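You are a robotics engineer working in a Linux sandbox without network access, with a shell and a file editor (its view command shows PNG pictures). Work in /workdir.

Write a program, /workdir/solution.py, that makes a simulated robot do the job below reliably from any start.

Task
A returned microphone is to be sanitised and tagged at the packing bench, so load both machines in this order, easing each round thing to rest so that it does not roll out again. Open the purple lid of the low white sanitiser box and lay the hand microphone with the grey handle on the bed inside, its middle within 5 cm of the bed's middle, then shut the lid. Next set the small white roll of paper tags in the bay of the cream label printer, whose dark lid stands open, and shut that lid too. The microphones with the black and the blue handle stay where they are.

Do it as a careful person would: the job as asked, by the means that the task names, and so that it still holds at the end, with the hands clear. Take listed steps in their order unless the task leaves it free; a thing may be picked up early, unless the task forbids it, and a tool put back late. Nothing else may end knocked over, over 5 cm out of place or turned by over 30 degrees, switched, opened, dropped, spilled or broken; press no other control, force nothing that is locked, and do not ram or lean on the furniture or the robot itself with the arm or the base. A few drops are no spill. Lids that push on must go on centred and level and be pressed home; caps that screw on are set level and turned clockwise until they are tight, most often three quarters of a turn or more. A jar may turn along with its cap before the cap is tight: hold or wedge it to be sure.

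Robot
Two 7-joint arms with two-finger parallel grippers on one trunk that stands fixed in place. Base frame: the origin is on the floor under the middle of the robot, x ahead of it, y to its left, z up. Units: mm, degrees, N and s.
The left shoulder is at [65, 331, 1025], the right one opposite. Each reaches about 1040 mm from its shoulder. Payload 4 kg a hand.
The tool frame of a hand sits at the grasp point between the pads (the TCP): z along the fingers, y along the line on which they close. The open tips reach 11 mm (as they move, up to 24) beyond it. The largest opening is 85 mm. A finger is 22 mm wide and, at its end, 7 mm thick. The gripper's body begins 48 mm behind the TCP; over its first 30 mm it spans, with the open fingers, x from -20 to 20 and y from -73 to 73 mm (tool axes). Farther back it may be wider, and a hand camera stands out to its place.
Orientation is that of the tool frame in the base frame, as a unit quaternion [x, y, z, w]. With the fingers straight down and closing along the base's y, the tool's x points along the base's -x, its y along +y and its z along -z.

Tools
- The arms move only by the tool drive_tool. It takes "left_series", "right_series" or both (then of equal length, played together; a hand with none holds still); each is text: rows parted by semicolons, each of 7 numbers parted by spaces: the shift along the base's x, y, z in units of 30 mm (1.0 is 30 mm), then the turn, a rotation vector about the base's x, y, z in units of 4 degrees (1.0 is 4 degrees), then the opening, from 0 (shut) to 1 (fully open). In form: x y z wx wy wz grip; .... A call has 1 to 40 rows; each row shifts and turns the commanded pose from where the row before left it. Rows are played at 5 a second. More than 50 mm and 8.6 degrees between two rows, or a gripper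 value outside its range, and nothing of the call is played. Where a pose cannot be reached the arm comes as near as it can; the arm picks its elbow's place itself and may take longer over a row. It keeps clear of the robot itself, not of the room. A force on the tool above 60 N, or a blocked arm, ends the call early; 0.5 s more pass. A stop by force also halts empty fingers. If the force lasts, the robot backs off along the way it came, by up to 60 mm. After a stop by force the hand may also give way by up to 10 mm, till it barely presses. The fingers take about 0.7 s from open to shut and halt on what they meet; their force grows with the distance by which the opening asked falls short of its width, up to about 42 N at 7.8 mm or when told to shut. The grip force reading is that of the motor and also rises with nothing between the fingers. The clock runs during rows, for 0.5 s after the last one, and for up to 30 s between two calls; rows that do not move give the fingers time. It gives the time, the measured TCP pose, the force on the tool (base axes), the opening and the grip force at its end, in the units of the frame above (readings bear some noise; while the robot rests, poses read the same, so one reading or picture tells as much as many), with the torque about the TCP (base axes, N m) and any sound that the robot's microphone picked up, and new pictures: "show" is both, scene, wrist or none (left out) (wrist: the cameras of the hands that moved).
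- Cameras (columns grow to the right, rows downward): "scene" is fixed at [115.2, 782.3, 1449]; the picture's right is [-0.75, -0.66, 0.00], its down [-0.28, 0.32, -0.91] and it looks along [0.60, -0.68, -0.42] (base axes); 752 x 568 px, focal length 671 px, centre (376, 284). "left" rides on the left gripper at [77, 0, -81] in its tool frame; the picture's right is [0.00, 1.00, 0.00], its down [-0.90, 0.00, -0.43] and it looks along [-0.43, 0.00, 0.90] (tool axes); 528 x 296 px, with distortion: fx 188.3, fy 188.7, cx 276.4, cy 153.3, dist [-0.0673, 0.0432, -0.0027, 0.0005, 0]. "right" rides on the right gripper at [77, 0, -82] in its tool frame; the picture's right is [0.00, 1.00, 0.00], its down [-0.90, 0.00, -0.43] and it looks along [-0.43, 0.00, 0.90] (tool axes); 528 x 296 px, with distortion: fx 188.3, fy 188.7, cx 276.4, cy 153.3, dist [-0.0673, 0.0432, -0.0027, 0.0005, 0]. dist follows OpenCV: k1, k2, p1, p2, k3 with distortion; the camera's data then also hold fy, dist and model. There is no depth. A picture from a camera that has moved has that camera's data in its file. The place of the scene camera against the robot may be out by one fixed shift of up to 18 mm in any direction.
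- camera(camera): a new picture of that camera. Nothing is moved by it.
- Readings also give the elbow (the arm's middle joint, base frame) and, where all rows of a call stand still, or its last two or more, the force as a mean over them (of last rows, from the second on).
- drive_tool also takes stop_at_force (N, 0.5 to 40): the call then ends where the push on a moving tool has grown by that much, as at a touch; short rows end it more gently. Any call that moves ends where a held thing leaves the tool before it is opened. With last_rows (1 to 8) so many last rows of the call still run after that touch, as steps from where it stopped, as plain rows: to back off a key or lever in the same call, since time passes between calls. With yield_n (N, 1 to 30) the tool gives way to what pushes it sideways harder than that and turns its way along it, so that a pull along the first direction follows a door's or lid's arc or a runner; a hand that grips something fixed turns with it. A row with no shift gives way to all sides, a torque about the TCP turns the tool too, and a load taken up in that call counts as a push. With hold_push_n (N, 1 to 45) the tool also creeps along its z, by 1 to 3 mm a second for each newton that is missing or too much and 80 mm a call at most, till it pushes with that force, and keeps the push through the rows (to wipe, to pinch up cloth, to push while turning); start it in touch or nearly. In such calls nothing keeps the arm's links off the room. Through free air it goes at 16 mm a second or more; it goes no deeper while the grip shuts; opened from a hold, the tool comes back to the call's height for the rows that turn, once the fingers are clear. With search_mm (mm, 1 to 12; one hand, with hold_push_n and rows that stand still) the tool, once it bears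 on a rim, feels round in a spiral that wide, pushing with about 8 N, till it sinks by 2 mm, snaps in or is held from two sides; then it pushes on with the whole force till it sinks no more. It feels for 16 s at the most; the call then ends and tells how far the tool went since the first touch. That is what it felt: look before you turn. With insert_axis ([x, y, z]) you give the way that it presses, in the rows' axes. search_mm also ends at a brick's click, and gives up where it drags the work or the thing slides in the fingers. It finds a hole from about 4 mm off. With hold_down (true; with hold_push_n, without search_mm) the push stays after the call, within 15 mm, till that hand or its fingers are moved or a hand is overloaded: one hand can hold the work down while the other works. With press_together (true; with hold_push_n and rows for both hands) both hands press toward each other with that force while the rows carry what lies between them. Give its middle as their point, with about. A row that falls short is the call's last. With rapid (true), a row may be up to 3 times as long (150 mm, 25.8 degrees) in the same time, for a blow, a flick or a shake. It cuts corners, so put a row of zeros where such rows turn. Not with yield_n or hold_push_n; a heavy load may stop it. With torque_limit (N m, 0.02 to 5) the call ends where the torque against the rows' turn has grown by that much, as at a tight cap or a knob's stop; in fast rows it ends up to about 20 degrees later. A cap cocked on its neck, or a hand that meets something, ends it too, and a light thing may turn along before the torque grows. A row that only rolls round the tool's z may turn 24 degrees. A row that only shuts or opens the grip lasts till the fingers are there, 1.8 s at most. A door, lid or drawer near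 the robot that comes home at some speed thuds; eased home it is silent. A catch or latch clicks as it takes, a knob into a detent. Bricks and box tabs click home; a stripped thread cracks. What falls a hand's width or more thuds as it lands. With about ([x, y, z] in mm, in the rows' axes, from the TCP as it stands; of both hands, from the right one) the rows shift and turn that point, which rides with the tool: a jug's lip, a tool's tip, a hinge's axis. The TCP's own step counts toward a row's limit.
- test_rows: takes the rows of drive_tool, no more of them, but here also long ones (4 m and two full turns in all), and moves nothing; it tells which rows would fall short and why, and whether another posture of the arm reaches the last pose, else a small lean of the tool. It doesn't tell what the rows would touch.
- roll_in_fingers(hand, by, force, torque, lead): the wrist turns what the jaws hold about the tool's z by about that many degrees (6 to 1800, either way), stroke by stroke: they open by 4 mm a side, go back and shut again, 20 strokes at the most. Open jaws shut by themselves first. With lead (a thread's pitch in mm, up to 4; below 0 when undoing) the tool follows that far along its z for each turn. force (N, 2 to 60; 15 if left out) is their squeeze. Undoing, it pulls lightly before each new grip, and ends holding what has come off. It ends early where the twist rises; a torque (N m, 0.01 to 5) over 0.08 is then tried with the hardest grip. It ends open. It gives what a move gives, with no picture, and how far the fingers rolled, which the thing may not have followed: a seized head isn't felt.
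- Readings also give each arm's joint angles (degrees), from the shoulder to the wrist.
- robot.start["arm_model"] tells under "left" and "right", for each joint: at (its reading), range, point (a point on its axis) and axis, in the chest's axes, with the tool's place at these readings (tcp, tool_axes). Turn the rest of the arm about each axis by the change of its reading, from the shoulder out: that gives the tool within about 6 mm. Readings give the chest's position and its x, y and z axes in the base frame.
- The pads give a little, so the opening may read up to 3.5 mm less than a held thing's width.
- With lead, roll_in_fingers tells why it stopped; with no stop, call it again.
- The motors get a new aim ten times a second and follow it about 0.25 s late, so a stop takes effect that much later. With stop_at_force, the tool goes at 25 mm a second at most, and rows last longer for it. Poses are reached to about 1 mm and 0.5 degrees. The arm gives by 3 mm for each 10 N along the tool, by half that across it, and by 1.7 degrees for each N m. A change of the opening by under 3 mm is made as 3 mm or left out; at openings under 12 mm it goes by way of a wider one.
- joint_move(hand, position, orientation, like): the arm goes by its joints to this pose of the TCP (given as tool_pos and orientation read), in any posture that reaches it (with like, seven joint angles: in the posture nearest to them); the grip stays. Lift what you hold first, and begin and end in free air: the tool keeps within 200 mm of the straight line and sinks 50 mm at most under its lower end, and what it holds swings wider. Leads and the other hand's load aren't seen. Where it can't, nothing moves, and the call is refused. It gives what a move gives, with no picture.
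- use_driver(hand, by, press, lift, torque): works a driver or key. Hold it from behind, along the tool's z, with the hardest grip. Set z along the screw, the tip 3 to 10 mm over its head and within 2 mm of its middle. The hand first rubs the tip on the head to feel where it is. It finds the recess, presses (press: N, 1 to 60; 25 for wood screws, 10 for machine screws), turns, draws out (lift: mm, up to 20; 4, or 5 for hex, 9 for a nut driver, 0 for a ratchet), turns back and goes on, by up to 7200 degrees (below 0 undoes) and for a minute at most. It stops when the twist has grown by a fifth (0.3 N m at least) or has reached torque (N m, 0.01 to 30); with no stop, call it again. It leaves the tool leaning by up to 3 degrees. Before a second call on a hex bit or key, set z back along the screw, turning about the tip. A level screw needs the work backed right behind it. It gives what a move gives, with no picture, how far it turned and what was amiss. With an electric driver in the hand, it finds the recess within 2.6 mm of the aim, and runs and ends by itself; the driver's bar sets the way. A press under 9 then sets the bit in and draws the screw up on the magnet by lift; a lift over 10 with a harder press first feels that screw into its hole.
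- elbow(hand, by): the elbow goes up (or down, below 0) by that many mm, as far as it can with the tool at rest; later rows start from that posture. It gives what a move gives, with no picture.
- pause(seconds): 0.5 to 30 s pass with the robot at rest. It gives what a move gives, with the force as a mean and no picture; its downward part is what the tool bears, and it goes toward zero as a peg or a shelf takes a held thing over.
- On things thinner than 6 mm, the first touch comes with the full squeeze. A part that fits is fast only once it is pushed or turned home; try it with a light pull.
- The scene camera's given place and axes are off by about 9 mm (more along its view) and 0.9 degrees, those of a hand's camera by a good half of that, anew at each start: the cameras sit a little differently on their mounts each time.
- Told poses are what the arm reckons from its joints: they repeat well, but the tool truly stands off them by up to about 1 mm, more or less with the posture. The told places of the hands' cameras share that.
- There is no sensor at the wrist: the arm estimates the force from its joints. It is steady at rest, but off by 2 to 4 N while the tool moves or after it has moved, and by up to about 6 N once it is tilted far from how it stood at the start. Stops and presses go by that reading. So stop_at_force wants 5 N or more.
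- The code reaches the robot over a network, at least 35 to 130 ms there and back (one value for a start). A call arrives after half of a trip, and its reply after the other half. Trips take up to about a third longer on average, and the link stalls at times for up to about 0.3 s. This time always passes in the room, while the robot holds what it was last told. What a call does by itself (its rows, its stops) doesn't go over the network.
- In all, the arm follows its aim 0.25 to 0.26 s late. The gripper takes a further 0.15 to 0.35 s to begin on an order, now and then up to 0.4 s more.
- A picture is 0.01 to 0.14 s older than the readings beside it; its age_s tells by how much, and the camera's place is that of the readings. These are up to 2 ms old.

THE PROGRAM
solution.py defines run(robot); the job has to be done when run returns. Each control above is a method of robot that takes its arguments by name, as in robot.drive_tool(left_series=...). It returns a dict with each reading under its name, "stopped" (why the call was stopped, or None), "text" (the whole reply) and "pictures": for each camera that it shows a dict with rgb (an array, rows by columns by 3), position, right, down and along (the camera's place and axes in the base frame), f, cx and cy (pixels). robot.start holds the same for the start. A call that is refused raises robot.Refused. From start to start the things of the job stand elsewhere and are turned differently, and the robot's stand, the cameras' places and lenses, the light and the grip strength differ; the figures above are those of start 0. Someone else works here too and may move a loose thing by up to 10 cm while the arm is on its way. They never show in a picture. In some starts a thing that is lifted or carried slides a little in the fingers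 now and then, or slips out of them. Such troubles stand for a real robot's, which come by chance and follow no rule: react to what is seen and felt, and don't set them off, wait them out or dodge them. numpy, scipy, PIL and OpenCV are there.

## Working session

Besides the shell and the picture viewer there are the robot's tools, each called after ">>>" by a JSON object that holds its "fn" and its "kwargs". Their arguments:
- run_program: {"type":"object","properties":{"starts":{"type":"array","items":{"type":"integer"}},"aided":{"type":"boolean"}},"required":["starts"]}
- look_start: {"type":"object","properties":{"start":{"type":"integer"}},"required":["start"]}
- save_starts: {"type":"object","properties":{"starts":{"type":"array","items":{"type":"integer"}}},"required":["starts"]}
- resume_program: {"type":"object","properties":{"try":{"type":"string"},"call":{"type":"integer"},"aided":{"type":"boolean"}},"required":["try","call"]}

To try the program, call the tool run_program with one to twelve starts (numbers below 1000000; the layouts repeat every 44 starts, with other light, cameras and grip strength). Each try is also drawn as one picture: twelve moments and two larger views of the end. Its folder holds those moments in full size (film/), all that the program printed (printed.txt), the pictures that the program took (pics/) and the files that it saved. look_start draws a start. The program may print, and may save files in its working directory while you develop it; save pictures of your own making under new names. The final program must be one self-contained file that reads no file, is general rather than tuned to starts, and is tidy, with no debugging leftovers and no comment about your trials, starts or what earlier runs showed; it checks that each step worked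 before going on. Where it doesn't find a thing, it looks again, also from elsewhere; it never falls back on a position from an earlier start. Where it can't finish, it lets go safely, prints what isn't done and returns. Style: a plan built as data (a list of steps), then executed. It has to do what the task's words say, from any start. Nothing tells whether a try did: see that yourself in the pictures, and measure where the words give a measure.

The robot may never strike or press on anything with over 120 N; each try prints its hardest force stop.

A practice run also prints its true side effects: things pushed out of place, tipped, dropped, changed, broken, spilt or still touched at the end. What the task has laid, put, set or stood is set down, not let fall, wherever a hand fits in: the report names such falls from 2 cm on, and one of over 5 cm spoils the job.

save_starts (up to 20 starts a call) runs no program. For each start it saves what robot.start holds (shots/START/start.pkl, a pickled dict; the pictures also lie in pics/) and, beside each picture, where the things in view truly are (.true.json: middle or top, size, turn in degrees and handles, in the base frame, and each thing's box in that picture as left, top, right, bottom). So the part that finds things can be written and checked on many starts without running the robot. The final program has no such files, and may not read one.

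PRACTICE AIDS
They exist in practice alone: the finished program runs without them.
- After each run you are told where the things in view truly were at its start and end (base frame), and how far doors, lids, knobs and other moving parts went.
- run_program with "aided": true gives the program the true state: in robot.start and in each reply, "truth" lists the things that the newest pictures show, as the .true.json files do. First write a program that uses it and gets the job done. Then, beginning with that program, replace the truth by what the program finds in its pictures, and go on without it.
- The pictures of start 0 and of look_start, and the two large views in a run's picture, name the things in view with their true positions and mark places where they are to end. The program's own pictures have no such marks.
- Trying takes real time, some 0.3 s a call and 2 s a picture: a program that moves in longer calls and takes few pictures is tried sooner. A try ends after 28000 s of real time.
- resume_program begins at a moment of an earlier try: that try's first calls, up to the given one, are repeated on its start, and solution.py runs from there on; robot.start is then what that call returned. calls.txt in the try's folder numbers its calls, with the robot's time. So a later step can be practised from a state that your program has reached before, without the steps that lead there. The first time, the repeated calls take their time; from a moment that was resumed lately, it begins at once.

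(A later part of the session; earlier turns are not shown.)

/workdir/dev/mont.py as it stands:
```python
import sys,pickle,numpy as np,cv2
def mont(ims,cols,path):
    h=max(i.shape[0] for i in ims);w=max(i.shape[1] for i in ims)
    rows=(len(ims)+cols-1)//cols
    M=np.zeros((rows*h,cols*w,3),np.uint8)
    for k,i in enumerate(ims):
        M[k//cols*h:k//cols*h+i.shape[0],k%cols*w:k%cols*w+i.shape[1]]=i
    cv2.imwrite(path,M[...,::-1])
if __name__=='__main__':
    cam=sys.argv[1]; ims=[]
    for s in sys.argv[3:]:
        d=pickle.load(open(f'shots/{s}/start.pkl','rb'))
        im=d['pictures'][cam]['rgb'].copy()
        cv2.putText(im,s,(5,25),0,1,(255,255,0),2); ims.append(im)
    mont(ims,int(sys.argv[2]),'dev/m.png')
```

```bash
cd /workdir; cat dev/stub.py dev/truthjob.py dev/v.py dev/show.py
```

```text
import pickle, sys
class Picture:
    def __init__(s, d, pose, width):
        s.d=dict(d); s.d.update(tcp=pose.at,axes=pose.axes,width=width)
class Spy:
    """logs every call, keeps pictures with the truth"""
    def __init__(s, robot):
        s.r=robot; s.start=robot.start; s.Refused=robot.Refused; s.shots=[]; s.truth=robot.start.get('truth') or []; s.tag=''; s.last=robot.start; s.n=0
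    def __getattr__(s,name):
        f=getattr(s.r,name)
        def call(**kw):
            s.n+=1
            try: r=f(**kw)
            except s.r.Refused as e: print(f'#{s.n}',name,'REFUSED',e); raise
            if r.get('truth'): s.truth=r['truth']
            if name=='camera':
                c=kw['camera']; d=dict(r['pictures'][c]); d.update(cam=c,tag=s.tag,truth=r.get('truth'),call=s.n)
                if c!='scene': d.update(tcp=np.array(s.last[c+'_tool_pos']),quat=np.array(s.last[c+'_orientation']),width=s.last[c+'_width'])
                s.shots.append(d); print(f'#{s.n} pic {len(s.shots)-1} {c} {s.tag}')
            elif 't' in r:
                s.last=r; h=kw.get('hand') or ('left' if 'left_series' in kw else 'right')
                I=lambda v:' '.join('%.0f'%x for x in v)
                ex={k:v for k,v in r.items() if not k.startswith(('left_','right_','chest','left j','right j','stopped')) and k not in('t','text','truth','pictures')}
                print(f"#{s.n} t{r['t']:.0f} {h[0]} {name[0]} p {' '.join('%.1f'%x for x in r[h+'_tool_pos'])} F {I(r[h+'_contact_force'])} w {r[h+'_width']} {r[h+'_gripper_force']:.0f} j {I(r[h+'_joint angles'])} el {I(r[h+'_elbow'])}",(r['stopped'] or '')[:75],ex or '')
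            return r
        return call
    def thing(s,name):
        return [t for t in s.truth if t['name']==name]
    def save(s): pickle.dump(s.shots,open('shots.pkl','wb'))

class M(NamedTuple):
    name:str; deck:float; hinge:float; depth:float; height:float; seat:np.ndarray
SAN=M('microphone sanitiser lid',40,44,120,60,np.array([-60.,0,40])); PRN=M('label printer lid',60,64,100,41,np.array([-50.,0,62]))
def lidp(m,pose,a,out,up): return pose.place(turn(Y,a)@[-m.depth-out,0,m.height+up]+m.hinge*Z)
class Job:
    def __init__(s,r):
        s.r=r; s.hands=[Hand(r,'left'),Hand(r,'right')]; s.pose={}; s.angle={}
    def see(s,h,tag):
        s.r.tag=tag; h.picture()
        if tag[0]=='m': s.mics()
        for m in(SAN,PRN):
            for t in s.r.thing(m.name):
                s.pose[m.name]=upright(*t['pivot'][:2],BENCH,np.degrees(np.arctan2(-t['axis'][0],t['axis'][1]))); s.angle[m.name]=t['now']
                if m.name[0] in tag.split()[0]: print('    ',m.name,t['pivot'],t['now'])
    def hand(s,m): return min(s.hands,key=lambda h:np.linalg.norm(s.pose[m.name].place(m.seat)-h.shoulder))
    def view(s,m,turnby=0,tilt=35,tag=''):
        h=s.hand(m); P=s.pose[m.name]
        h.move(h.view_pose(P.place([-135,0,m.deck]),250,P.yaw+turnby,tilt),opening=85); s.see(h,m.name[0]+' view '+tag)
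    def lidview(s,m):
        h=s.hand(m); P=s.pose[m.name]
        h.move(h.view_pose(P.place([-105,0,m.deck+15]),265,P.yaw,50),opening=85); s.see(h,m.name[0]+' lidview')
    def open(s,m):
        h=s.hand(m); P=s.pose[m.name]; loc=np.array([0,0,fingertip(0)-5])
        def at(a):
            q=lidp(m,P,a,15.5,-13); return h.eased(tool_pose(q,pointing(P.yaw,50),loc),q)
        h.move(at(-9).backed(50),opening=0)
        print('touch',h.move(at(-9),speed=SLOW,touch=10))
        for a in(30,65,97):
            print('touch',h.move(*[at(x) for x in np.linspace(a-30,a,7)],speed=SLOW,touch=12))
        h.move(h.aim.backed(70),speed=CARRY)
    def shut(s,m):
        h=s.hand(m)
        for _ in range(3):
            P=s.pose[m.name]; a0=s.angle[m.name]
            if a0<58: break
            def axes(a):
                q=lidp(m,P,a,15,-3); loc=np.array([0,0,fingertip(44)-10])
                for tilt in np.arange(45,70.1,.5):
                    p=tool_pose(q,pointing(P.yaw,tilt),loc)
                    if not h.strain(p): break
                return h.eased(p,q)
            p0=axes(a0); piv=p0.local(lidp(m,P,a0,12,-3))
            h.move(p0.backed(45),opening=62); s.see(h,m.name[0]+' before')
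            print('touch',h.move(p0,speed=SLOW,touch=10)); h.grip(40)
            try: h.move(*[tool_pose(lidp(m,P,a,12,-3),axes(a).axes,piv) for a in np.linspace(a0,50,13)[1:]],speed=SLOW)
            except Trouble as e: print('TROUBLE',e)
            h.grip(62); h.move(h.aim.backed(50),speed=CARRY); s.lidview(m)
        P=s.pose[m.name]; a0=s.angle[m.name]; loc=np.array([-11,0,fingertip(0)])
        def at(a):
            q=lidp(m,P,a,-5,0); return h.eased(tool_pose(q,pointing(P.yaw,35),loc),q)
        st=at(a0+12); h.move(st.shifted(30*Z),st,opening=0,speed=CARRY); s.see(h,m.name[0]+' over')
        t=h.move(*[at(a) for a in np.linspace(a0+8,8,12)],speed=SLOW,touch=10); print('touch',t); s.see(h,m.name[0]+' nearly')
        t=h.move(at(2),at(-4),speed=CREEP,touch=10)
        print('touch',t,'height over shut lid',(h.pose.place(loc)-lidp(m,P,0,-5,0)).round(1)); s.see(h,m.name[0]+' pressed')
        h.move(h.aim.backed(50),speed=CARRY); s.lidview(m)
    def mics(s):
        P=s.pose[SAN.name]; out=[]
        for t in s.r.thing('hand microphone'):
            l=P.local(t['centre'])
            if min(np.hypot(l[0]+450,l[1]-21),np.hypot(l[0]+380,l[1]-31))>8: out.append(t)
        print('     mic',[(t['centre'],t['yaw'],t['tilt']) for t in out])
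        return out and upright(*out[0]['centre'],out[0]['yaw'])
    def plan_mic(s,h,mic):
        P=s.pose[SAN.name]; best=None
        for over_tail,side,lean,sw0,sw in product((1,0),(1,-1),range(0,41,5),(0,-10,10),range(10,36,3)):
            along=26-11/np.cos(np.radians(lean))-16*np.tan(np.radians(lean))
            a0=mic.axes@turn(X,sw0)@pointing(180*over_tail,lean)
            a1=P.axes@turn(Y,-sw)@pointing(90*side,lean)
            dep=min((20.5-11*abs(a[2,0])-23*abs(a[2,1]))/abs(a[2,2]) for a in(a0,a1)); dep=min(dep,15)
            loc=np.array([0,0,fingertip(31)-dep])
            g=tool_pose(mic.place([along,0,0]),a0,loc)
            head=side*(1-2*over_tail)
            toward=np.sign(P.local(h.shoulder)[1])
            p=tool_pose(P.place(SAN.seat+[-.22*sw,along*head+6*toward,22]),a1,loc)
            r0,r1=h.lean_and_roll(g)[2],h.lean_and_roll(p)[2]
            wind=max(abs(r0-bearing(g.at-h.shoulder)),abs(r1-bearing(p.at-h.shoulder)))
            c=(h.strain(g)+h.strain(p))*.6+(15-dep)+lean*.1+abs(sw0)*.3+abs(r1-r0)*.02+max(wind-110,0)*.2+(1-over_tail)*.5
            if best is None or c<best[0]: best=(c,g,p,(over_tail,side,lean,sw0,sw,round(dep,1),round(wind),round(h.strain(g)),round(h.strain(p))))
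        print('plan',best[0],best[3]); return best[1:3]
    def load_mic(s):
        h=s.hand(SAN); P=s.pose[SAN.name]
        for k in range(4):
            h.move(h.view_pose(P.place([-330,0,22]),330,P.yaw,25),opening=85); s.see(h,'x micsearch'); mic=s.mics()
            for _ in range(4):
                g,p=s.plan_mic(h,mic); h.move(g.backed(75),opening=60); s.see(h,'x mic above'); new=s.mics()
                if np.linalg.norm(new.at-mic.at)<3: break
                mic=new
            h.grip(50); print('touch',h.move(g,speed=SLOW,touch=10)); s.see(h,'x mic around'); s.mics(); h.grip(0)
            try:
                if h.width<20: raise Trouble('missed')
                up=g.shifted((BENCH+22+68-mic.at[2])*Z)
                h.move(up,speed=SLOW); s.see(h,'x mic lifted'); s.mics()
                h.move(p.shifted(28*Z),speed=CARRY); s.see(h,'x mic over bed'); s.mics()
                h.move(p.shifted(8*Z),speed=SLOW)
                t=h.move(p.shifted(-5*Z),speed=CREEP,touch=5); print('touch',t,(h.pose.at-p.at).round(1)); s.see(h,'x mic down'); s.mics()
                h.grip(h.width+9)
                h.move(h.aim.backed(50),speed=SLOW); s.see(h,'x mic left'); s.mics(); return
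            except Trouble as e:
                print('TROUBLE',e); s.see(h,'x lost'); h.move(h.aim.backed(60),opening=85)
    def rolls(s):
        t=s.r.thing('tag roll'); print('     roll',[(x['centre'],x['tilt']) for x in t]); return t and np.array(t[0]['centre'])
    def plan_roll(s,h,c):
        P=s.pose[PRN.name]; best=None
        for tilt,h1,h0 in product(range(20,51,3),range(-30,31,10),range(-120,121,15)):
            loc=np.array([0,0,fingertip(62)-(13-11*np.sin(np.radians(tilt)))/np.cos(np.radians(tilt))])
            p=tool_pose(P.place(PRN.seat+22*Z),pointing(P.yaw+h1,tilt),loc)
            g=tool_pose(c+7*Z,pointing(bearing(c-h.shoulder)+h0,tilt),loc)
            cost=(h.strain(g)+h.strain(p))*.6+tilt*.2+abs(h1)*.05+abs(wrap(g.yaw-p.yaw))*.03
            if best is None or cost<best[0]: best=(cost,g,p,(tilt,h1,h0,h.strain(g),h.strain(p)))
        print('plan',best[0],best[3]); return best[1:3]
    def load_roll(s):
        h=s.hand(PRN); P=s.pose[PRN.name]
        for k in range(4):
            h.move(h.view_pose(P.place([-370,40,30]),300,P.yaw,25),opening=85); s.see(h,'x rollsearch'); c=s.rolls()
            for _ in range(4):
                g,p=s.plan_roll(h,c); h.move(g.backed(70)); s.see(h,'x roll above'); new=s.rolls()
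                if np.linalg.norm(new-c)<3: break
                c=new
            print('touch',h.move(g,speed=SLOW,touch=10)); s.see(h,'x roll around'); s.rolls(); h.grip(50)
            try:
                if h.width<55: raise Trouble('missed')
                up=g.shifted((BENCH+15+85-c[2])*Z)
                h.move(up,speed=SLOW); s.see(h,'x roll lifted'); s.rolls()
                h.move(p.shifted(23*Z),speed=CARRY); s.see(h,'x roll over bay'); s.rolls()
                h.move(p.shifted(11*Z),speed=SLOW)
                t=h.move(p.shifted(-5*Z),speed=CREEP,touch=5); print('touch',t,(h.pose.at-p.at).round(1)); s.see(h,'x roll down'); s.rolls()
                h.grip(h.width+12)
                h.move(h.aim.backed(50),speed=SLOW); s.see(h,'x roll left'); s.rolls(); return
            except Trouble as e:
                print('TROUBLE',e); s.see(h,'x lost'); h.move(h.aim.backed(60),opening=85)
def run(robot):
    sys.stdout=f=open('log.txt','w'); r=Spy(robot); J=Job(r)
    try:
        for m in(SAN,PRN):
            for t in r.thing(m.name): J.pose[m.name]=upright(*t['pivot'][:2],BENCH,np.degrees(np.arctan2(-t['axis'][0],t['axis'][1])))
        for h in J.hands: h.repose(h.rest_pose())
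        for h in J.hands: J.see(h,'x survey')
        h=J.hand(SAN)
        J.lidview(SAN); J.view(SAN,70,25); J.view(SAN,-70,25)
        J.open(SAN); J.lidview(SAN); J.load_mic(); J.lidview(SAN); J.shut(SAN)
        h.move(h.rest_pose()); h=J.hand(PRN)
        J.lidview(PRN); J.view(PRN,70,25); J.view(PRN,-70,25)
        J.load_roll(); J.lidview(PRN); J.shut(PRN); h.move(h.rest_pose())
    except Exception:
        import traceback; traceback.print_exc(file=f)
    finally:
        r.save(); f.flush()
import sys,pickle,glob,time,os
sys.path.insert(0,'/workdir/dev')
from mont import mont
for f in sorted(glob.glob('/workdir/src/[a-e]_*.py')): exec(compile(open(f).read(),f,'exec'))
np.set_printoptions(precision=1,suppress=True,linewidth=160)
RUNS=sorted(glob.glob('/workdir/runs/009*'))+['/workdir/runs/008_start3','/workdir/runs/008_start6']
_c={}
def shots(r):
    if not r.startswith('/'): r=sorted(glob.glob('/workdir/runs/*start'+r))[-1]
    if r not in _c: _c[r]=pickle.load(open(r+'/shots.pkl','rb'))
    return _c[r]
def pic(d,mount=np.zeros(6)):
    p=Picture(d,Pose(d['tcp'],Rotation.from_quat(d['quat']).as_matrix()),d['width'],mount); p.d=d; return p
def img(p,sc=2,raw=False):
    im=np.nan_to_num(p.rgb-12,nan=0).clip(0,255).astype(np.uint8)
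    im[np.isnan(p.rgb[...,0])]=(0,60,60)
    return cv2.resize(im,None,fx=sc,fy=sc,interpolation=cv2.INTER_CUBIC)
def dots(im,px,sc=2,col=(0,255,0),r=1):
    for u,v in px:
        if np.isfinite(u+v) and abs(u)+abs(v)<1e4: cv2.circle(im,(int((u+.5)*sc*8-4),int((v+.5)*sc*8-4)),r*8,col,-1,cv2.LINE_AA,3)
def true_machine(S,name,i=None):
    order=S if i is None else [S[k] for k in sorted(range(len(S)),key=lambda k:abs(k-i))]
    for d in order:
        for t in d['truth'] or []:
            if t['name']==name: return upright(*t['pivot'][:2],BENCH,np.degrees(np.arctan2(-t['axis'][0],t['axis'][1]))),t['now']
SL,PL='microphone sanitiser lid','label printer lid'
MOUNTS=pickle.load(open('/workdir/dev/mounts.pkl','rb'))
def cpic(r,d):
    if not r.startswith('/'): r=sorted(glob.glob('/workdir/runs/*start'+r))[-1]
    return pic(d,MOUNTS.get((r,d["cam"]),np.zeros(6)))
def true_mics(S,d):
    P,_=true_machine(S,SL); out={}
    for t in d['truth'] or []:
        if t['name']=='hand microphone':
            l=P.local(t['centre']); k='blue' if np.hypot(l[0]+450,l[1]-21)<8 else 'black' if np.hypot(l[0]+380,l[1]-31)<8 else 'grey'
            out[k]=upright(*t['centre'],t['yaw'])
    return out
def true_roll(d):
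    for t in d['truth'] or []:
        if t['name']=='tag roll': return np.array(t['centre']),t['tilt']
def ortho(p,P,xs,ys,sc):
    g=np.stack(np.meshgrid(np.arange(*xs,1/sc),np.arange(*ys,1/sc),[0.]),-1)[:,:,0]
    return np.nan_to_num(p.colours(p.pixels(P.place(g)))-12).clip(0,255).astype(np.uint8)
def overlay(p,parts,sc=2):
    im=img(p,sc); o=Outline(parts,p.pixels,4); px,off,st=o.edges(p,parts,2); good=(abs(off)<1.2)&(st>.05)
    dots(im,px[good],sc,(0,255,0)); dots(im,px[~good],sc,(255,0,0)); return im
import sys,pickle,numpy as np,cv2
sys.path.insert(0,'dev')
from mont import mont
S=pickle.load(open(sys.argv[1],'rb')); sc=float(sys.argv[2]); cols=int(sys.argv[3])
idx=[int(a) for a in sys.argv[4:]] or range(len(S))
ims=[]
for i in idx:
    im=cv2.resize(S[i]['rgb'],None,fx=sc,fy=sc,interpolation=cv2.INTER_CUBIC)
    cv2.putText(im,f"{i} {S[i].get('tag','')}",(5,22),0,.7,(255,255,0),2); ims.append(im)
mont(ims,cols,'dev/m.png')
```

```bash
cd /workdir; cat dev/t8.py dev/t9.py dev/t11.py dev/t13.py dev/t14.py; cat runs/009_start45/log.txt | cut -c1-200 | head -150; nproc
```

```text
exec(open('dev/v.py').read())
np.set_printoptions(precision=1)
for r in RUNS:
    S=shots(r); out=[]
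    for m,n in((SANITISER,SL),(PRINTER,PL)):
        P,a=true_machine(S,n,0)
        for d in S[:2]:
            p=pic(d); t=time.time()
            rows=places(upright(0,0,BENCH,0),(0,1300),(-1300,1300),[0],range(-48,49,6),10)
            rows=rows[np.abs(np.hypot(rows[:,0],rows[:,1])-900)<300]; rows[:,3]+=np.degrees(np.arctan2(rows[:,1],rows[:,0]))
            rows=rows[~np.isnan(p.colours(p.pixels(rows[None,:,:3].reshape(-1,17,3)))[...,0]).ravel()] if 0 else rows
            s,v=m.spot(p,rows,m.found_at); e=v-[*P.at[:2],P.yaw,a]
            out.append(f"{m.name[0]}{d['cam'][0]} {s:.2f} "+(str(e.round().astype(int).tolist()) if np.abs(e).max()<40 else 'XX'))
    print(r[-7:],len(rows),'%.1f'%(time.time()-t),' | '.join(out),flush=True)
exec(open('dev/v.py').read())
np.set_printoptions(precision=1)
rng=np.random.default_rng(0); E=[]
for r in RUNS[:8]:
    S=shots(r)
    for m,n in((SANITISER,SL),(PRINTER,PL)):
        ii=[i for i,d in enumerate(S) if d['tag']==n[0]+' lidview']; P,a=true_machine(S,n,ii[0]); tr=np.array([*P.at[:2],P.yaw,a])
        ps=[pic(d) for d in S[ii[0]:ii[0]+3]]
        s,v=m.spot(ps[0],places(upright(*(tr[:2]+rng.normal(0,12,2)),BENCH,tr[2]+rng.normal(0,2)),(-120,121),(-120,121),[0],range(-24,25,6),10),m.found_at)
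        def shape(v):
            for p in ps: p.correct(v[4:])
            return m.shape(v)
        w=fit(shape,[*v,0,0,0,0,0,0],np.array([10,10,3,3,3,3,6,.3,.3,.3]),ps,(14,10,6,4,3,2)); mo=w[4:]
        line=f"{r[-7:]} {n[0]} {s:.2f} {v-tr} cal {w[:4]-tr} dm {mo-MOUNTS[r,S[ii[0]]['cam']]} sup {min(support(shape(w),p).mean() for p in ps):.2f}"
        for i in ii:
            P,a=true_machine(S,n,i); t=time.time(); s,u=m.measure(pic(S[i],mo),w); e=u-[*P.at[:2],P.yaw,a]; E.append(e)
            line+=f" | {a:.0f}:{e[3]:.1f} {s:.2f}"
        print(line,flush=True)
E=np.array(E); print(E.mean(0),E.std(0),np.abs(E).max(0),time.time()-t)
exec(open('dev/v.py').read())
import warnings; warnings.simplefilter('ignore')
np.set_printoptions(precision=2)
I=lambda v:' '.join('%.1f'%x for x in v)
for r in RUNS:
    S=shots(r); P,_=true_machine(S,SL); loaded=False; out=[]
    for d in S:
        t=d['tag']; T=true_mics(S,d); loaded|=t=='x mic left'
        if 'grey' not in T: continue
        m=T['grey']; p=cpic(r,d); t0=time.time()
        if t=='x micsearch': c=MICROPHONE.sight(p,P,(-480,-200),(-250,250),[0])
        elif t=='x mic above': c=MICROPHONE.sight(p,upright(*m.at[:2]+[2,3],BENCH,7),(-110,110),(-110,110),[0])
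        elif t=='m lidview' and loaded and true_machine([d],SL)[1]>20: c=MICROPHONE.sight(p,P,(-200,0),(-100,100),[40])
        elif t in('x mic around','x mic lifted','x mic over bed'): c=[MICROPHONE.settle(p,upright(*m.at+[3,-3,4],m.yaw+2),8)]
        else: continue
        ok=[(s,q) for s,q in c if np.linalg.norm(q.at-m.at)<14 and abs(wrap(q.yaw-m.yaw))<15]; bad=[s for s,q in c if min(np.linalg.norm(q.at-k.at)+abs(wrap(q.yaw-k.yaw)) for k in T.values())>20]
        if ok:
            s,q=max(ok,key=lambda e:e[0]); out.append(f"{t[2:].replace('mic ','')[:6]} {s:.2f}/{max(bad+[0]):.1f} [{I(m.local(q.at))} {wrap(q.yaw-m.yaw):.0f} {np.degrees(q.axes[2,0]):.0f}] {has_grey_handle(p,q)[:2]}")
        else: out.append(t+' MISS')
    print(r[-7:],'\n   '.join(' | '.join(out[i:i+3]) for i in range(0,len(out),3)),flush=True)
exec(open('dev/v.py').read())
import warnings; warnings.simplefilter('ignore')
np.set_printoptions(precision=2)
C=[]
for r in RUNS:
    S=shots(r); P,_=true_machine(S,SL)
    for i,d in enumerate(S):
        t=d['tag']; T=true_mics(S,d); p=cpic(r,d)
        if t=='x micsearch': k='search'; c=MICROPHONE.sight(p,P,(-480,-200),(-250,250),[0])
        elif t=='x mic above': k='above'; c=MICROPHONE.sight(p,upright(*T['grey'].at[:2]+[2,3],BENCH,7),(-40,40),(-40,40),[0])
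        elif t=='m lidview' and true_machine([d],SL)[1]>20: k='bed'; c=MICROPHONE.sight(p,P,(-200,0),(-100,100),[40])
        else: continue
        for s,q in c:
            e=min(np.linalg.norm(q.at-m.at)+abs(wrap(q.yaw-m.yaw)) for m in T.values()) if T else 99
            if e<9 or e>22: C.append((k,e<9,p,q,r,i))
for EXTRA,THR in product((0,1,3),(0,.05,.1,.15)):
    sc=np.array([[ (su:=support([x.posed(q) for x in MICROPHONE.parts],p)).min(),su.mean()] for k,ok,p,q,*_ in C]); line=''
    for k in('search','above','bed'):
        a=np.array([c[0]==k and c[1] for c in C]); b=np.array([c[0]==k and not c[1] for c in C])
        line+=f" {k} T{np.sort(sc[a,0])[:2]} F{sc[b,0].max():.2f} mean T{sc[a,1].min():.2f} F{sc[b,1].max():.2f}"
    print(EXTRA,THR,line)
exec(open('dev/v.py').read())
import warnings; warnings.simplefilter('ignore')
np.set_printoptions(precision=2)
EXTRA,THR=1,.05
def cols(p,m):
    pts=[[[x,y,z] for x in np.linspace(*span,6) for y,z in yz] for span,yz in(((-60,20),[(-6,6),(-3,8),(0,9),(3,8),(6,6)]),((46,66),[(-10,15),(-5,18),(0,19),(5,18),(10,15)]))]
    return np.log(p.colours(p.pixels(m.place(pts))))@TONES
for r in RUNS:
    S=shots(r); P,_=true_machine(S,SL)
    for i,d in enumerate(S):
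        t=d['tag']; T=true_mics(S,d)
        if not(t in('m lidview','m view loaded') and true_machine([d],SL)[1]>20): continue
        p=cpic(r,d); deck=np.nanmedian(np.log(p.colours(p.pixels(P.place([[[-135,y,40] for y in range(-60,61,10)]]))))[0]@TONES,0)
        sc=scan(p,MICROPHONE.parts,places(P,(-200,0),(-100,100),[62],range(0,360,10),6),6); out=[]
        for s0,row in sc[:2]:
            s,q=MICROPHONE.settle(p,upright(*row),6,level=False); e=np.linalg.norm(q.at-T['grey'].at)+abs(wrap(q.yaw-T['grey'].yaw))
            f=cols(p,q)-deck; med=np.nanmedian(f,1)
            out.append(f"{'T' if e<12 else 'e' if T['grey'].at[2]<930 else 'f'} {s0:.2f} {support([x.posed(q) for x in MICROPHONE.parts],p).mean():.2f} {med[0,:2]} {med[1,:2]} {np.nanmean(np.linalg.norm(f-med[:,None],axis=-1)):.2f}")
        print(r[-4:],round(true_machine([d],SL)[1]),' | '.join(out))
#1 t6 l j p 420.2 250.2 1199.9 F 1 -1 1 w 85.3 0 j 6 -27 -14 120 20 36 -33 el -128 357 1400  
#2 t15 r j p 420.2 -249.6 1199.8 F 2 -1 -0 w 85.3 0 j 5 -27 -15 120 19 35 -32 el -129 -352 1400  
#3 pic 0 left x survey
#4 pic 1 right x survey
#5 t18 l d p 737.6 410.4 1064.3 F 1 2 2 w 85.3 0 j -11 24 -1 94 -30 14 36 el 226 368 1410  
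#6 pic 2 left m lidview
     mic [([651.0, 442.0, 902.0], -75.0, 1)]
     microphone sanitiser lid [940.0, 410.0, 924.0] -0.0
#7 t22 l d p 774.7 379.2 1061.3 F -1 -1 1 w 85.3 0 j 19 53 49 34 -17 82 -62 el 383 227 1273  
#8 pic 3 left m view 
     mic [([651.0, 442.0, 902.0], -75.0, 1)]
     microphone sanitiser lid [940.0, 410.0, 924.0] -0.0
#9 t27 l d p 764.2 435.1 1058.9 F 1 0 0 w 85.3 0 j -18 50 4 35 -30 84 90 el 362 437 1297  
#10 pic 4 left m view 
     mic [([651.0, 442.0, 902.0], -75.0, 1)]
     microphone sanitiser lid [940.0, 410.0, 924.0] -0.0
#11 t30 l d p 744.7 410.7 993.1 F 0 2 1 w 0.0 19 j -17 30 -9 99 -63 4 72 el 262 396 1388  
#12 t32 l d p 783.5 410.1 960.3 F -1 2 3 w 0.0 20 j -17 38 -12 93 -62 1 72 el 303 410 1359  
touch False
#13 t37 l d p 830.2 409.7 1044.8 F -1 1 2 w 0.0 20 j 4 37 23 77 -52 25 47 el 315 317 1359  
touch False
#14 t41 l d p 909.5 410.1 1078.9 F 1 1 2 w 0.0 20 j 4 48 31 51 -45 40 31 el 374 312 1304  
touch False
#15 t45 l d p 985.7 410.4 1063.2 F 0 -1 3 w 0.0 20 j 2 59 33 35 -49 36 26 el 424 323 1236  
touch False
#16 t46 l d p 927.8 409.4 1101.5 F 1 0 2 w 0.0 20 j 5 47 29 53 -49 32 35 el 371 311 1307  
#17 t48 l d p 736.5 410.6 1064.7 F -0 0 1 w 85.3 0 j 3 24 18 95 -53 19 55 el 232 328 1409  
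#18 pic 5 left m lidview
     mic [([651.0, 442.0, 902.0], -75.0, 1)]
     microphone sanitiser lid [940.0, 410.0, 924.0] 96.7
#19 t50 l d p 577.0 410.8 1125.1 F 0 3 0 w 85.3 0 j 18 12 39 86 -17 61 23 el 148 308 1436  
#20 pic 6 left x micsearch
     mic [([651.0, 442.0, 902.0], -75.0, 1)]
plan 4.311630889088711 (1, 1, 0, 0, 28, np.float64(11.0), 96, 0, 0)
#21 t54 l d p 652.7 428.5 989.4 F 0 2 -1 w 60.3 0 j 11 50 55 53 -39 92 -75 el 381 276 1292  
#22 pic 7 left x mic above
     mic [([651.0, 442.0, 902.0], -75.0, 1)]
#23 t56 l d p 653.0 428.6 989.8 F 0 0 -1 w 50.5 0 j 11 50 55 53 -39 92 -75 el 381 276 1292  
#24 t59 l d p 653.2 427.9 914.1 F 0 2 -1 w 50.5 0 j 13 53 54 62 -41 82 -71 el 394 261 1271  
touch False
#25 pic 8 left x mic around
     mic [([651.0, 442.0, 902.0], -75.0, 1)]
#26 t61 l d p 653.2 428.0 914.4 F 0 2 0 w 31.3 33 j 13 53 54 62 -41 82 -71 el 394 261 1271  
#27 t63 l d p 653.5 428.4 982.7 F 0 0 -1 w 31.3 34 j 11 50 55 54 -39 91 -74 el 382 275 1291  
#28 pic 9 left x mic lifted
     mic [([650.0, 442.0, 971.0], -75.0, 1)]
#29 t66 l d p 866.7 389.5 981.3 F 2 1 -2 w 31.3 34 j 7 60 49 35 -50 69 -70 el 425 294 1232  
#30 pic 10 left x mic over bed
     mic [([873.0, 404.0, 971.0], -91.0, 29)]
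#31 t68 l d p 866.4 388.5 961.0 F -0 1 -3 w 31.3 34 j 8 60 48 38 -50 66 -68 el 425 287 1229  
#32 t70 l d p 866.6 389.9 955.5 F 1 1 -0 w 31.3 34 j 8 60 48 39 -50 65 -68 el 426 287 1228 stopped in row 7 (left hand): the force on the tool changed by as much as w 
touch True [-1.3  0.9  2.3]
#33 pic 11 left x mic down
     mic [([873.0, 404.0, 945.0], -91.0, 29)]
#34 t72 l d p 866.8 389.8 956.1 F 0 -0 2 w 40.3 1 j 8 60 48 39 -50 65 -68 el 426 287 1229  
#35 t73 l d p 843.2 389.8 999.5 F 2 -1 1 w 40.3 0 j 9 55 48 43 -48 67 -67 el 404 281 1262  
#36 pic 12 left x mic left
     mic [([884.0, 405.0, 942.0], -90.0, 1)]
#37 t78 l d p 738.1 409.4 1065.4 F 2 1 1 w 85.3 0 j -1 24 14 94 -49 19 52 el 231 338 1409  
#38 pic 13 left m lidview
     mic [([884.0, 405.0, 942.0], -90.0, 1)]
     microphone sanitiser lid [940.0, 410.0, 924.0] 96.9
#39 t80 l d p 963.4 409.2 1079.3 F 1 1 2 w 62.3 0 j 1 52 22 48 -49 27 37 el 395 332 1279  
#40 pic 14 left m before
     mic [([884.0, 405.0, 942.0], -90.0, 1)]
     microphone sanitiser lid [940.0, 410.0, 924.0] 96.9
#41 t83 l d p 1002.0 409.5 1058.2 F -0 1 1 w 62.3 0 j -0 61 26 34 -48 32 29 el 429 339 1227  
touch False
#42 t85 l d p 1001.5 409.3 1058.4 F 2 1 2 w 44.1 20 j -0 61 26 34 -48 31 30 el 428 338 1228  
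#43 t88 l d p 890.2 409.4 1075.5 F 2 -0 4 w 44.1 20 j 4 48 32 49 -42 46 27 el 373 312 1306  
#44 t89 l d p 890.8 409.6 1073.5 F -0 0 3 w 61.5 0 j 4 48 32 49 -42 46 27 el 373 312 1305  
#45 t91 l d p 855.7 409.6 1108.7 F -0 1 -0 w 61.5 0 j 6 41 32 55 -40 47 28 el 339 308 1339  
#46 t93 l d p 739.9 409.6 1063.0 F -0 -1 2 w 85.3 0 j 3 24 19 94 -53 20 55 el 237 328 1407  
#47 pic 15 left m lidview
     mic [([884.0, 405.0, 942.0], -90.0, 1)]
     microphone sanitiser lid [940.0, 410.0, 924.0] 47.2
#48 t97 l d p 921.8 410.5 1079.9 F 1 1 1 w 0.0 27 j 2 54 33 34 -39 53 19 el 402 324 1270  
#49 pic 16 left m over
     mic [([884.0, 405.0, 942.0], -90.0, 1)]
     microphone sanitiser lid [940.0, 410.0, 924.0] 47.2
#50 t102 l d p 828.3 410.3 1026.0 F 1 -0 2 w 0.0 27 j 7 45 34 58 -39 50 28 el 357 301 1321  
touch False
#51 pic 17 left m nearly
     mic [([884.0, 405.0, 942.0], -90.0, 1)]
     microphone sanitiser lid [940.0, 410.0, 924.0] 8.5
#52 t106 l d p 816.7 411.0 1009.0 F 3 -1 6 w 0.0 24 j 7 43 32 65 -40 45 31 el 349 300 1329  {'heard': 'thud'}
touch False height over shut lid [-2.8  1.  -1.2]
#53 pic 18 left m pressed
     mic [([884.0, 405.0, 942.0], -90.0, 1)]
     microphone sanitiser lid [940.0, 410.0, 924.0] -0.0
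#54 t107 l d p 784.8 410.8 1043.3 F 0 2 0 w 0.0 27 j 9 38 33 68 -37 48 31 el 319 298 1355  
#55 t108 l d p 738.0 409.6 1065.9 F 1 2 3 w 85.3 1 j 2 24 18 94 -53 20 55 el 233 329 1408  
#56 pic 19 left m lidview
     mic [([884.0, 405.0, 942.0], -90.0, 1)]
     microphone sanitiser lid [940.0, 410.0, 924.0] -0.0
#57 t113 l d p 421.7 249.8 1200.6 F 2 1 1 w 84.7 0 j 13 -26 -11 120 26 37 -39 el -119 376 1403  
#58 t116 r d p 748.4 -129.2 1085.1 F 2 0 -2 w 85.3 0 j 4 32 -34 81 67 40 -69 el 283 -321 1382  
#59 pic 20 right l lidview
     label printer lid [950.0, -130.0, 944.0] 100.0
#60 t119 r d p 780.2 -165.0 1078.6 F 0 -1 0 w 85.3 0 j -11 59 -72 32 42 80 46 el 409 -407 1247  
#61 pic 21 right l view 
     label printer lid [950.0, -130.0, 944.0] 100.0
#62 t124 r d p 757.5 -116.8 1074.7 F 1 -1 0 w 85.3 0 j 20 52 -31 32 54 86 -103 el 372 -221 1286  
#63 pic 22 right l view 
     label printer lid [950.0, -130.0, 944.0] 100.0
#64 t126 r d p 545.8 -90.6 1103.4 F 1 0 -2 w 85.3 0 j -2 25 -57 81 42 71 -58 el 233 -346 1408  
#65 pic 23 right x rollsearch
     roll [([579.0, -67.0, 895.0], 0)]
plan 7.693666638238009 (38, 0, -30, 0.0, 0.0)
#66 t128 r d p 528.4 -64.6 964.6 F 1 -1 -2 w 85.3 0 j 15 28 -41 108 72 50 -102 el 247 -287 1399  
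#67 pic 24 right x roll above
     roll [([579.0, -67.0, 895.0], 0)]
#68 t132 r d p 571.8 -67.4 909.4 F 0 -1 -0 w 85.3 0 j 16 36 -35 107 82 46 -108 el 295 -268 1368  
touch False
#69 pic 25 right x roll around
     roll [([579.0, -67.0, 895.0], 0)]
#70 t133 r d p 571.6 -67.2 909.7 F -0 -2 0 w 62.1 34 j 16 36 -35 107 82 46 -108 el 295 -268 1368  
#71 t136 r d p 571.7 -68.0 994.2 F 2 1 -2 w 62.1 34 j 11 29 -42 100 68 51 -91 el 256 -298 1396  
#72 pic 26 right x roll lifted
     roll [([579.0, -68.0, 980.0], 0)]
#73 t140 r d p 893.3 -130.5 993.2 F 1 -0 -2 w 62.1 33 j 8 63 -44 32 59 60 -34 el 431 -286 1219  
#74 pic 27 right x roll over bay
     roll [([901.0, -131.0, 979.0], 0)]
#75 t141 r d p 892.8 -131.2 981.8 F 1 -1 -2 w 62.1 33 j 7 63 -43 34 59 58 -36 el 432 -290 1218  
#76 t143 r d p 893.0 -130.3 971.2 F 1 -0 -0 w 62.1 34 j 7 64 -45 35 61 58 -37 el 434 -294 1213 stopped in row 8 (right hand): the force on the tool changed by as much as  
touch True [-0.6 -0.3 -1. ]
#77 pic 28 right x roll down
     roll [([900.0, -131.0, 957.0], 0)]
#78 t145 r d p 893.0 -130.2 971.2 F 1 0 -1 w 74.8 0 j 7 64 -45 35 61 58 -37 el 434 -294 1213  
#79 t147 r d p 862.1 -130.9 1011.1 F 1 -0 -1 w 74.8 0 j 5 58 -45 43 60 59 -41 el 412 -307 1254  
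#80 pic 29 right x roll left
     roll [([900.0, -131.0, 957.0], 0)]
#81 t149 r d p 748.0 -130.0 1084.7 F 1 0 -2 w 85.3 0 j 0 34 -40 81 71 43 -70 el 292 -336 1376  
#82 pic 30 right l lidview
     label printer lid [950.0, -130.0, 944.0] 100.0
#83 t151 r d p 955.5 -129.8 1074.4 F 2 0 -2 w 62.3 0 j 7 58 -33 47 84 34 -66 el 412 -293 1253  
#84 pic 31 right l before
     label printer lid [950.0, -130.0, 944.0] 100.0
#85 t153 r d p 996.5 -130.5 1054.9 F 0 -1 -2 w 62.3 0 j 9 66 -36 32 79 35 -54 el 439 -277 1199  
touch False
#86 t155 r d p 996.6 -129.6 1056.5 F -2 -1 -0 w 44.1 20 j 9 66 -36 32 79 35 -53 el 439 -277 1199  
#87 t158 r d p 900.4 -130.4 1064.3 F 2 0 -0 w 40.3 0 j 7 59 -46 33 63 58 -36 el 416 -292 1246 stopped in row 12 (right hand): the held thing left the tool; the commanded 
TROUBLE the right hand stopped in row 12 (right hand): the held thing left the tool; the commanded pose is now the measured one
#88 t159 r d p 900.5 -130.6 1064.5 F 1 -0 -0 w 62.1 0 j 7 59 -46 33 63 58 -36 el 416 -292 1246  
#89 t160 r d p 864.9 -130.1 1099.8 F 2 0 -2 w 62.1 0 j 5 52 -46 41 62 59 -40 el 389 -307 1286  
#90 t162 r d p 747.1 -130.4 1085.7 F 1 -1 -0 w 85.3 0 j -0 34 -41 81 72 43 -71 el 292 -338 1376  
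#91 pic 32 right l lidview
     label printer lid [950.0, -130.0, 944.0] 43.0
#92 t165 r d p 919.0 -131.6 1071.0 F 1 -1 1 w 0.0 28 j 6 60 -46 32 61 54 -34 el 420 -303 1242  
#93 pic 33 right l over
2
```

```bash
cd /workdir; python dev/show.py runs/009_start45/shots.pkl 0.75 5; ls runs/009_start45
```

```text
calls.txt
film
film.png
log.txt
pics
printed.txt
shots.pkl
solution.py
```

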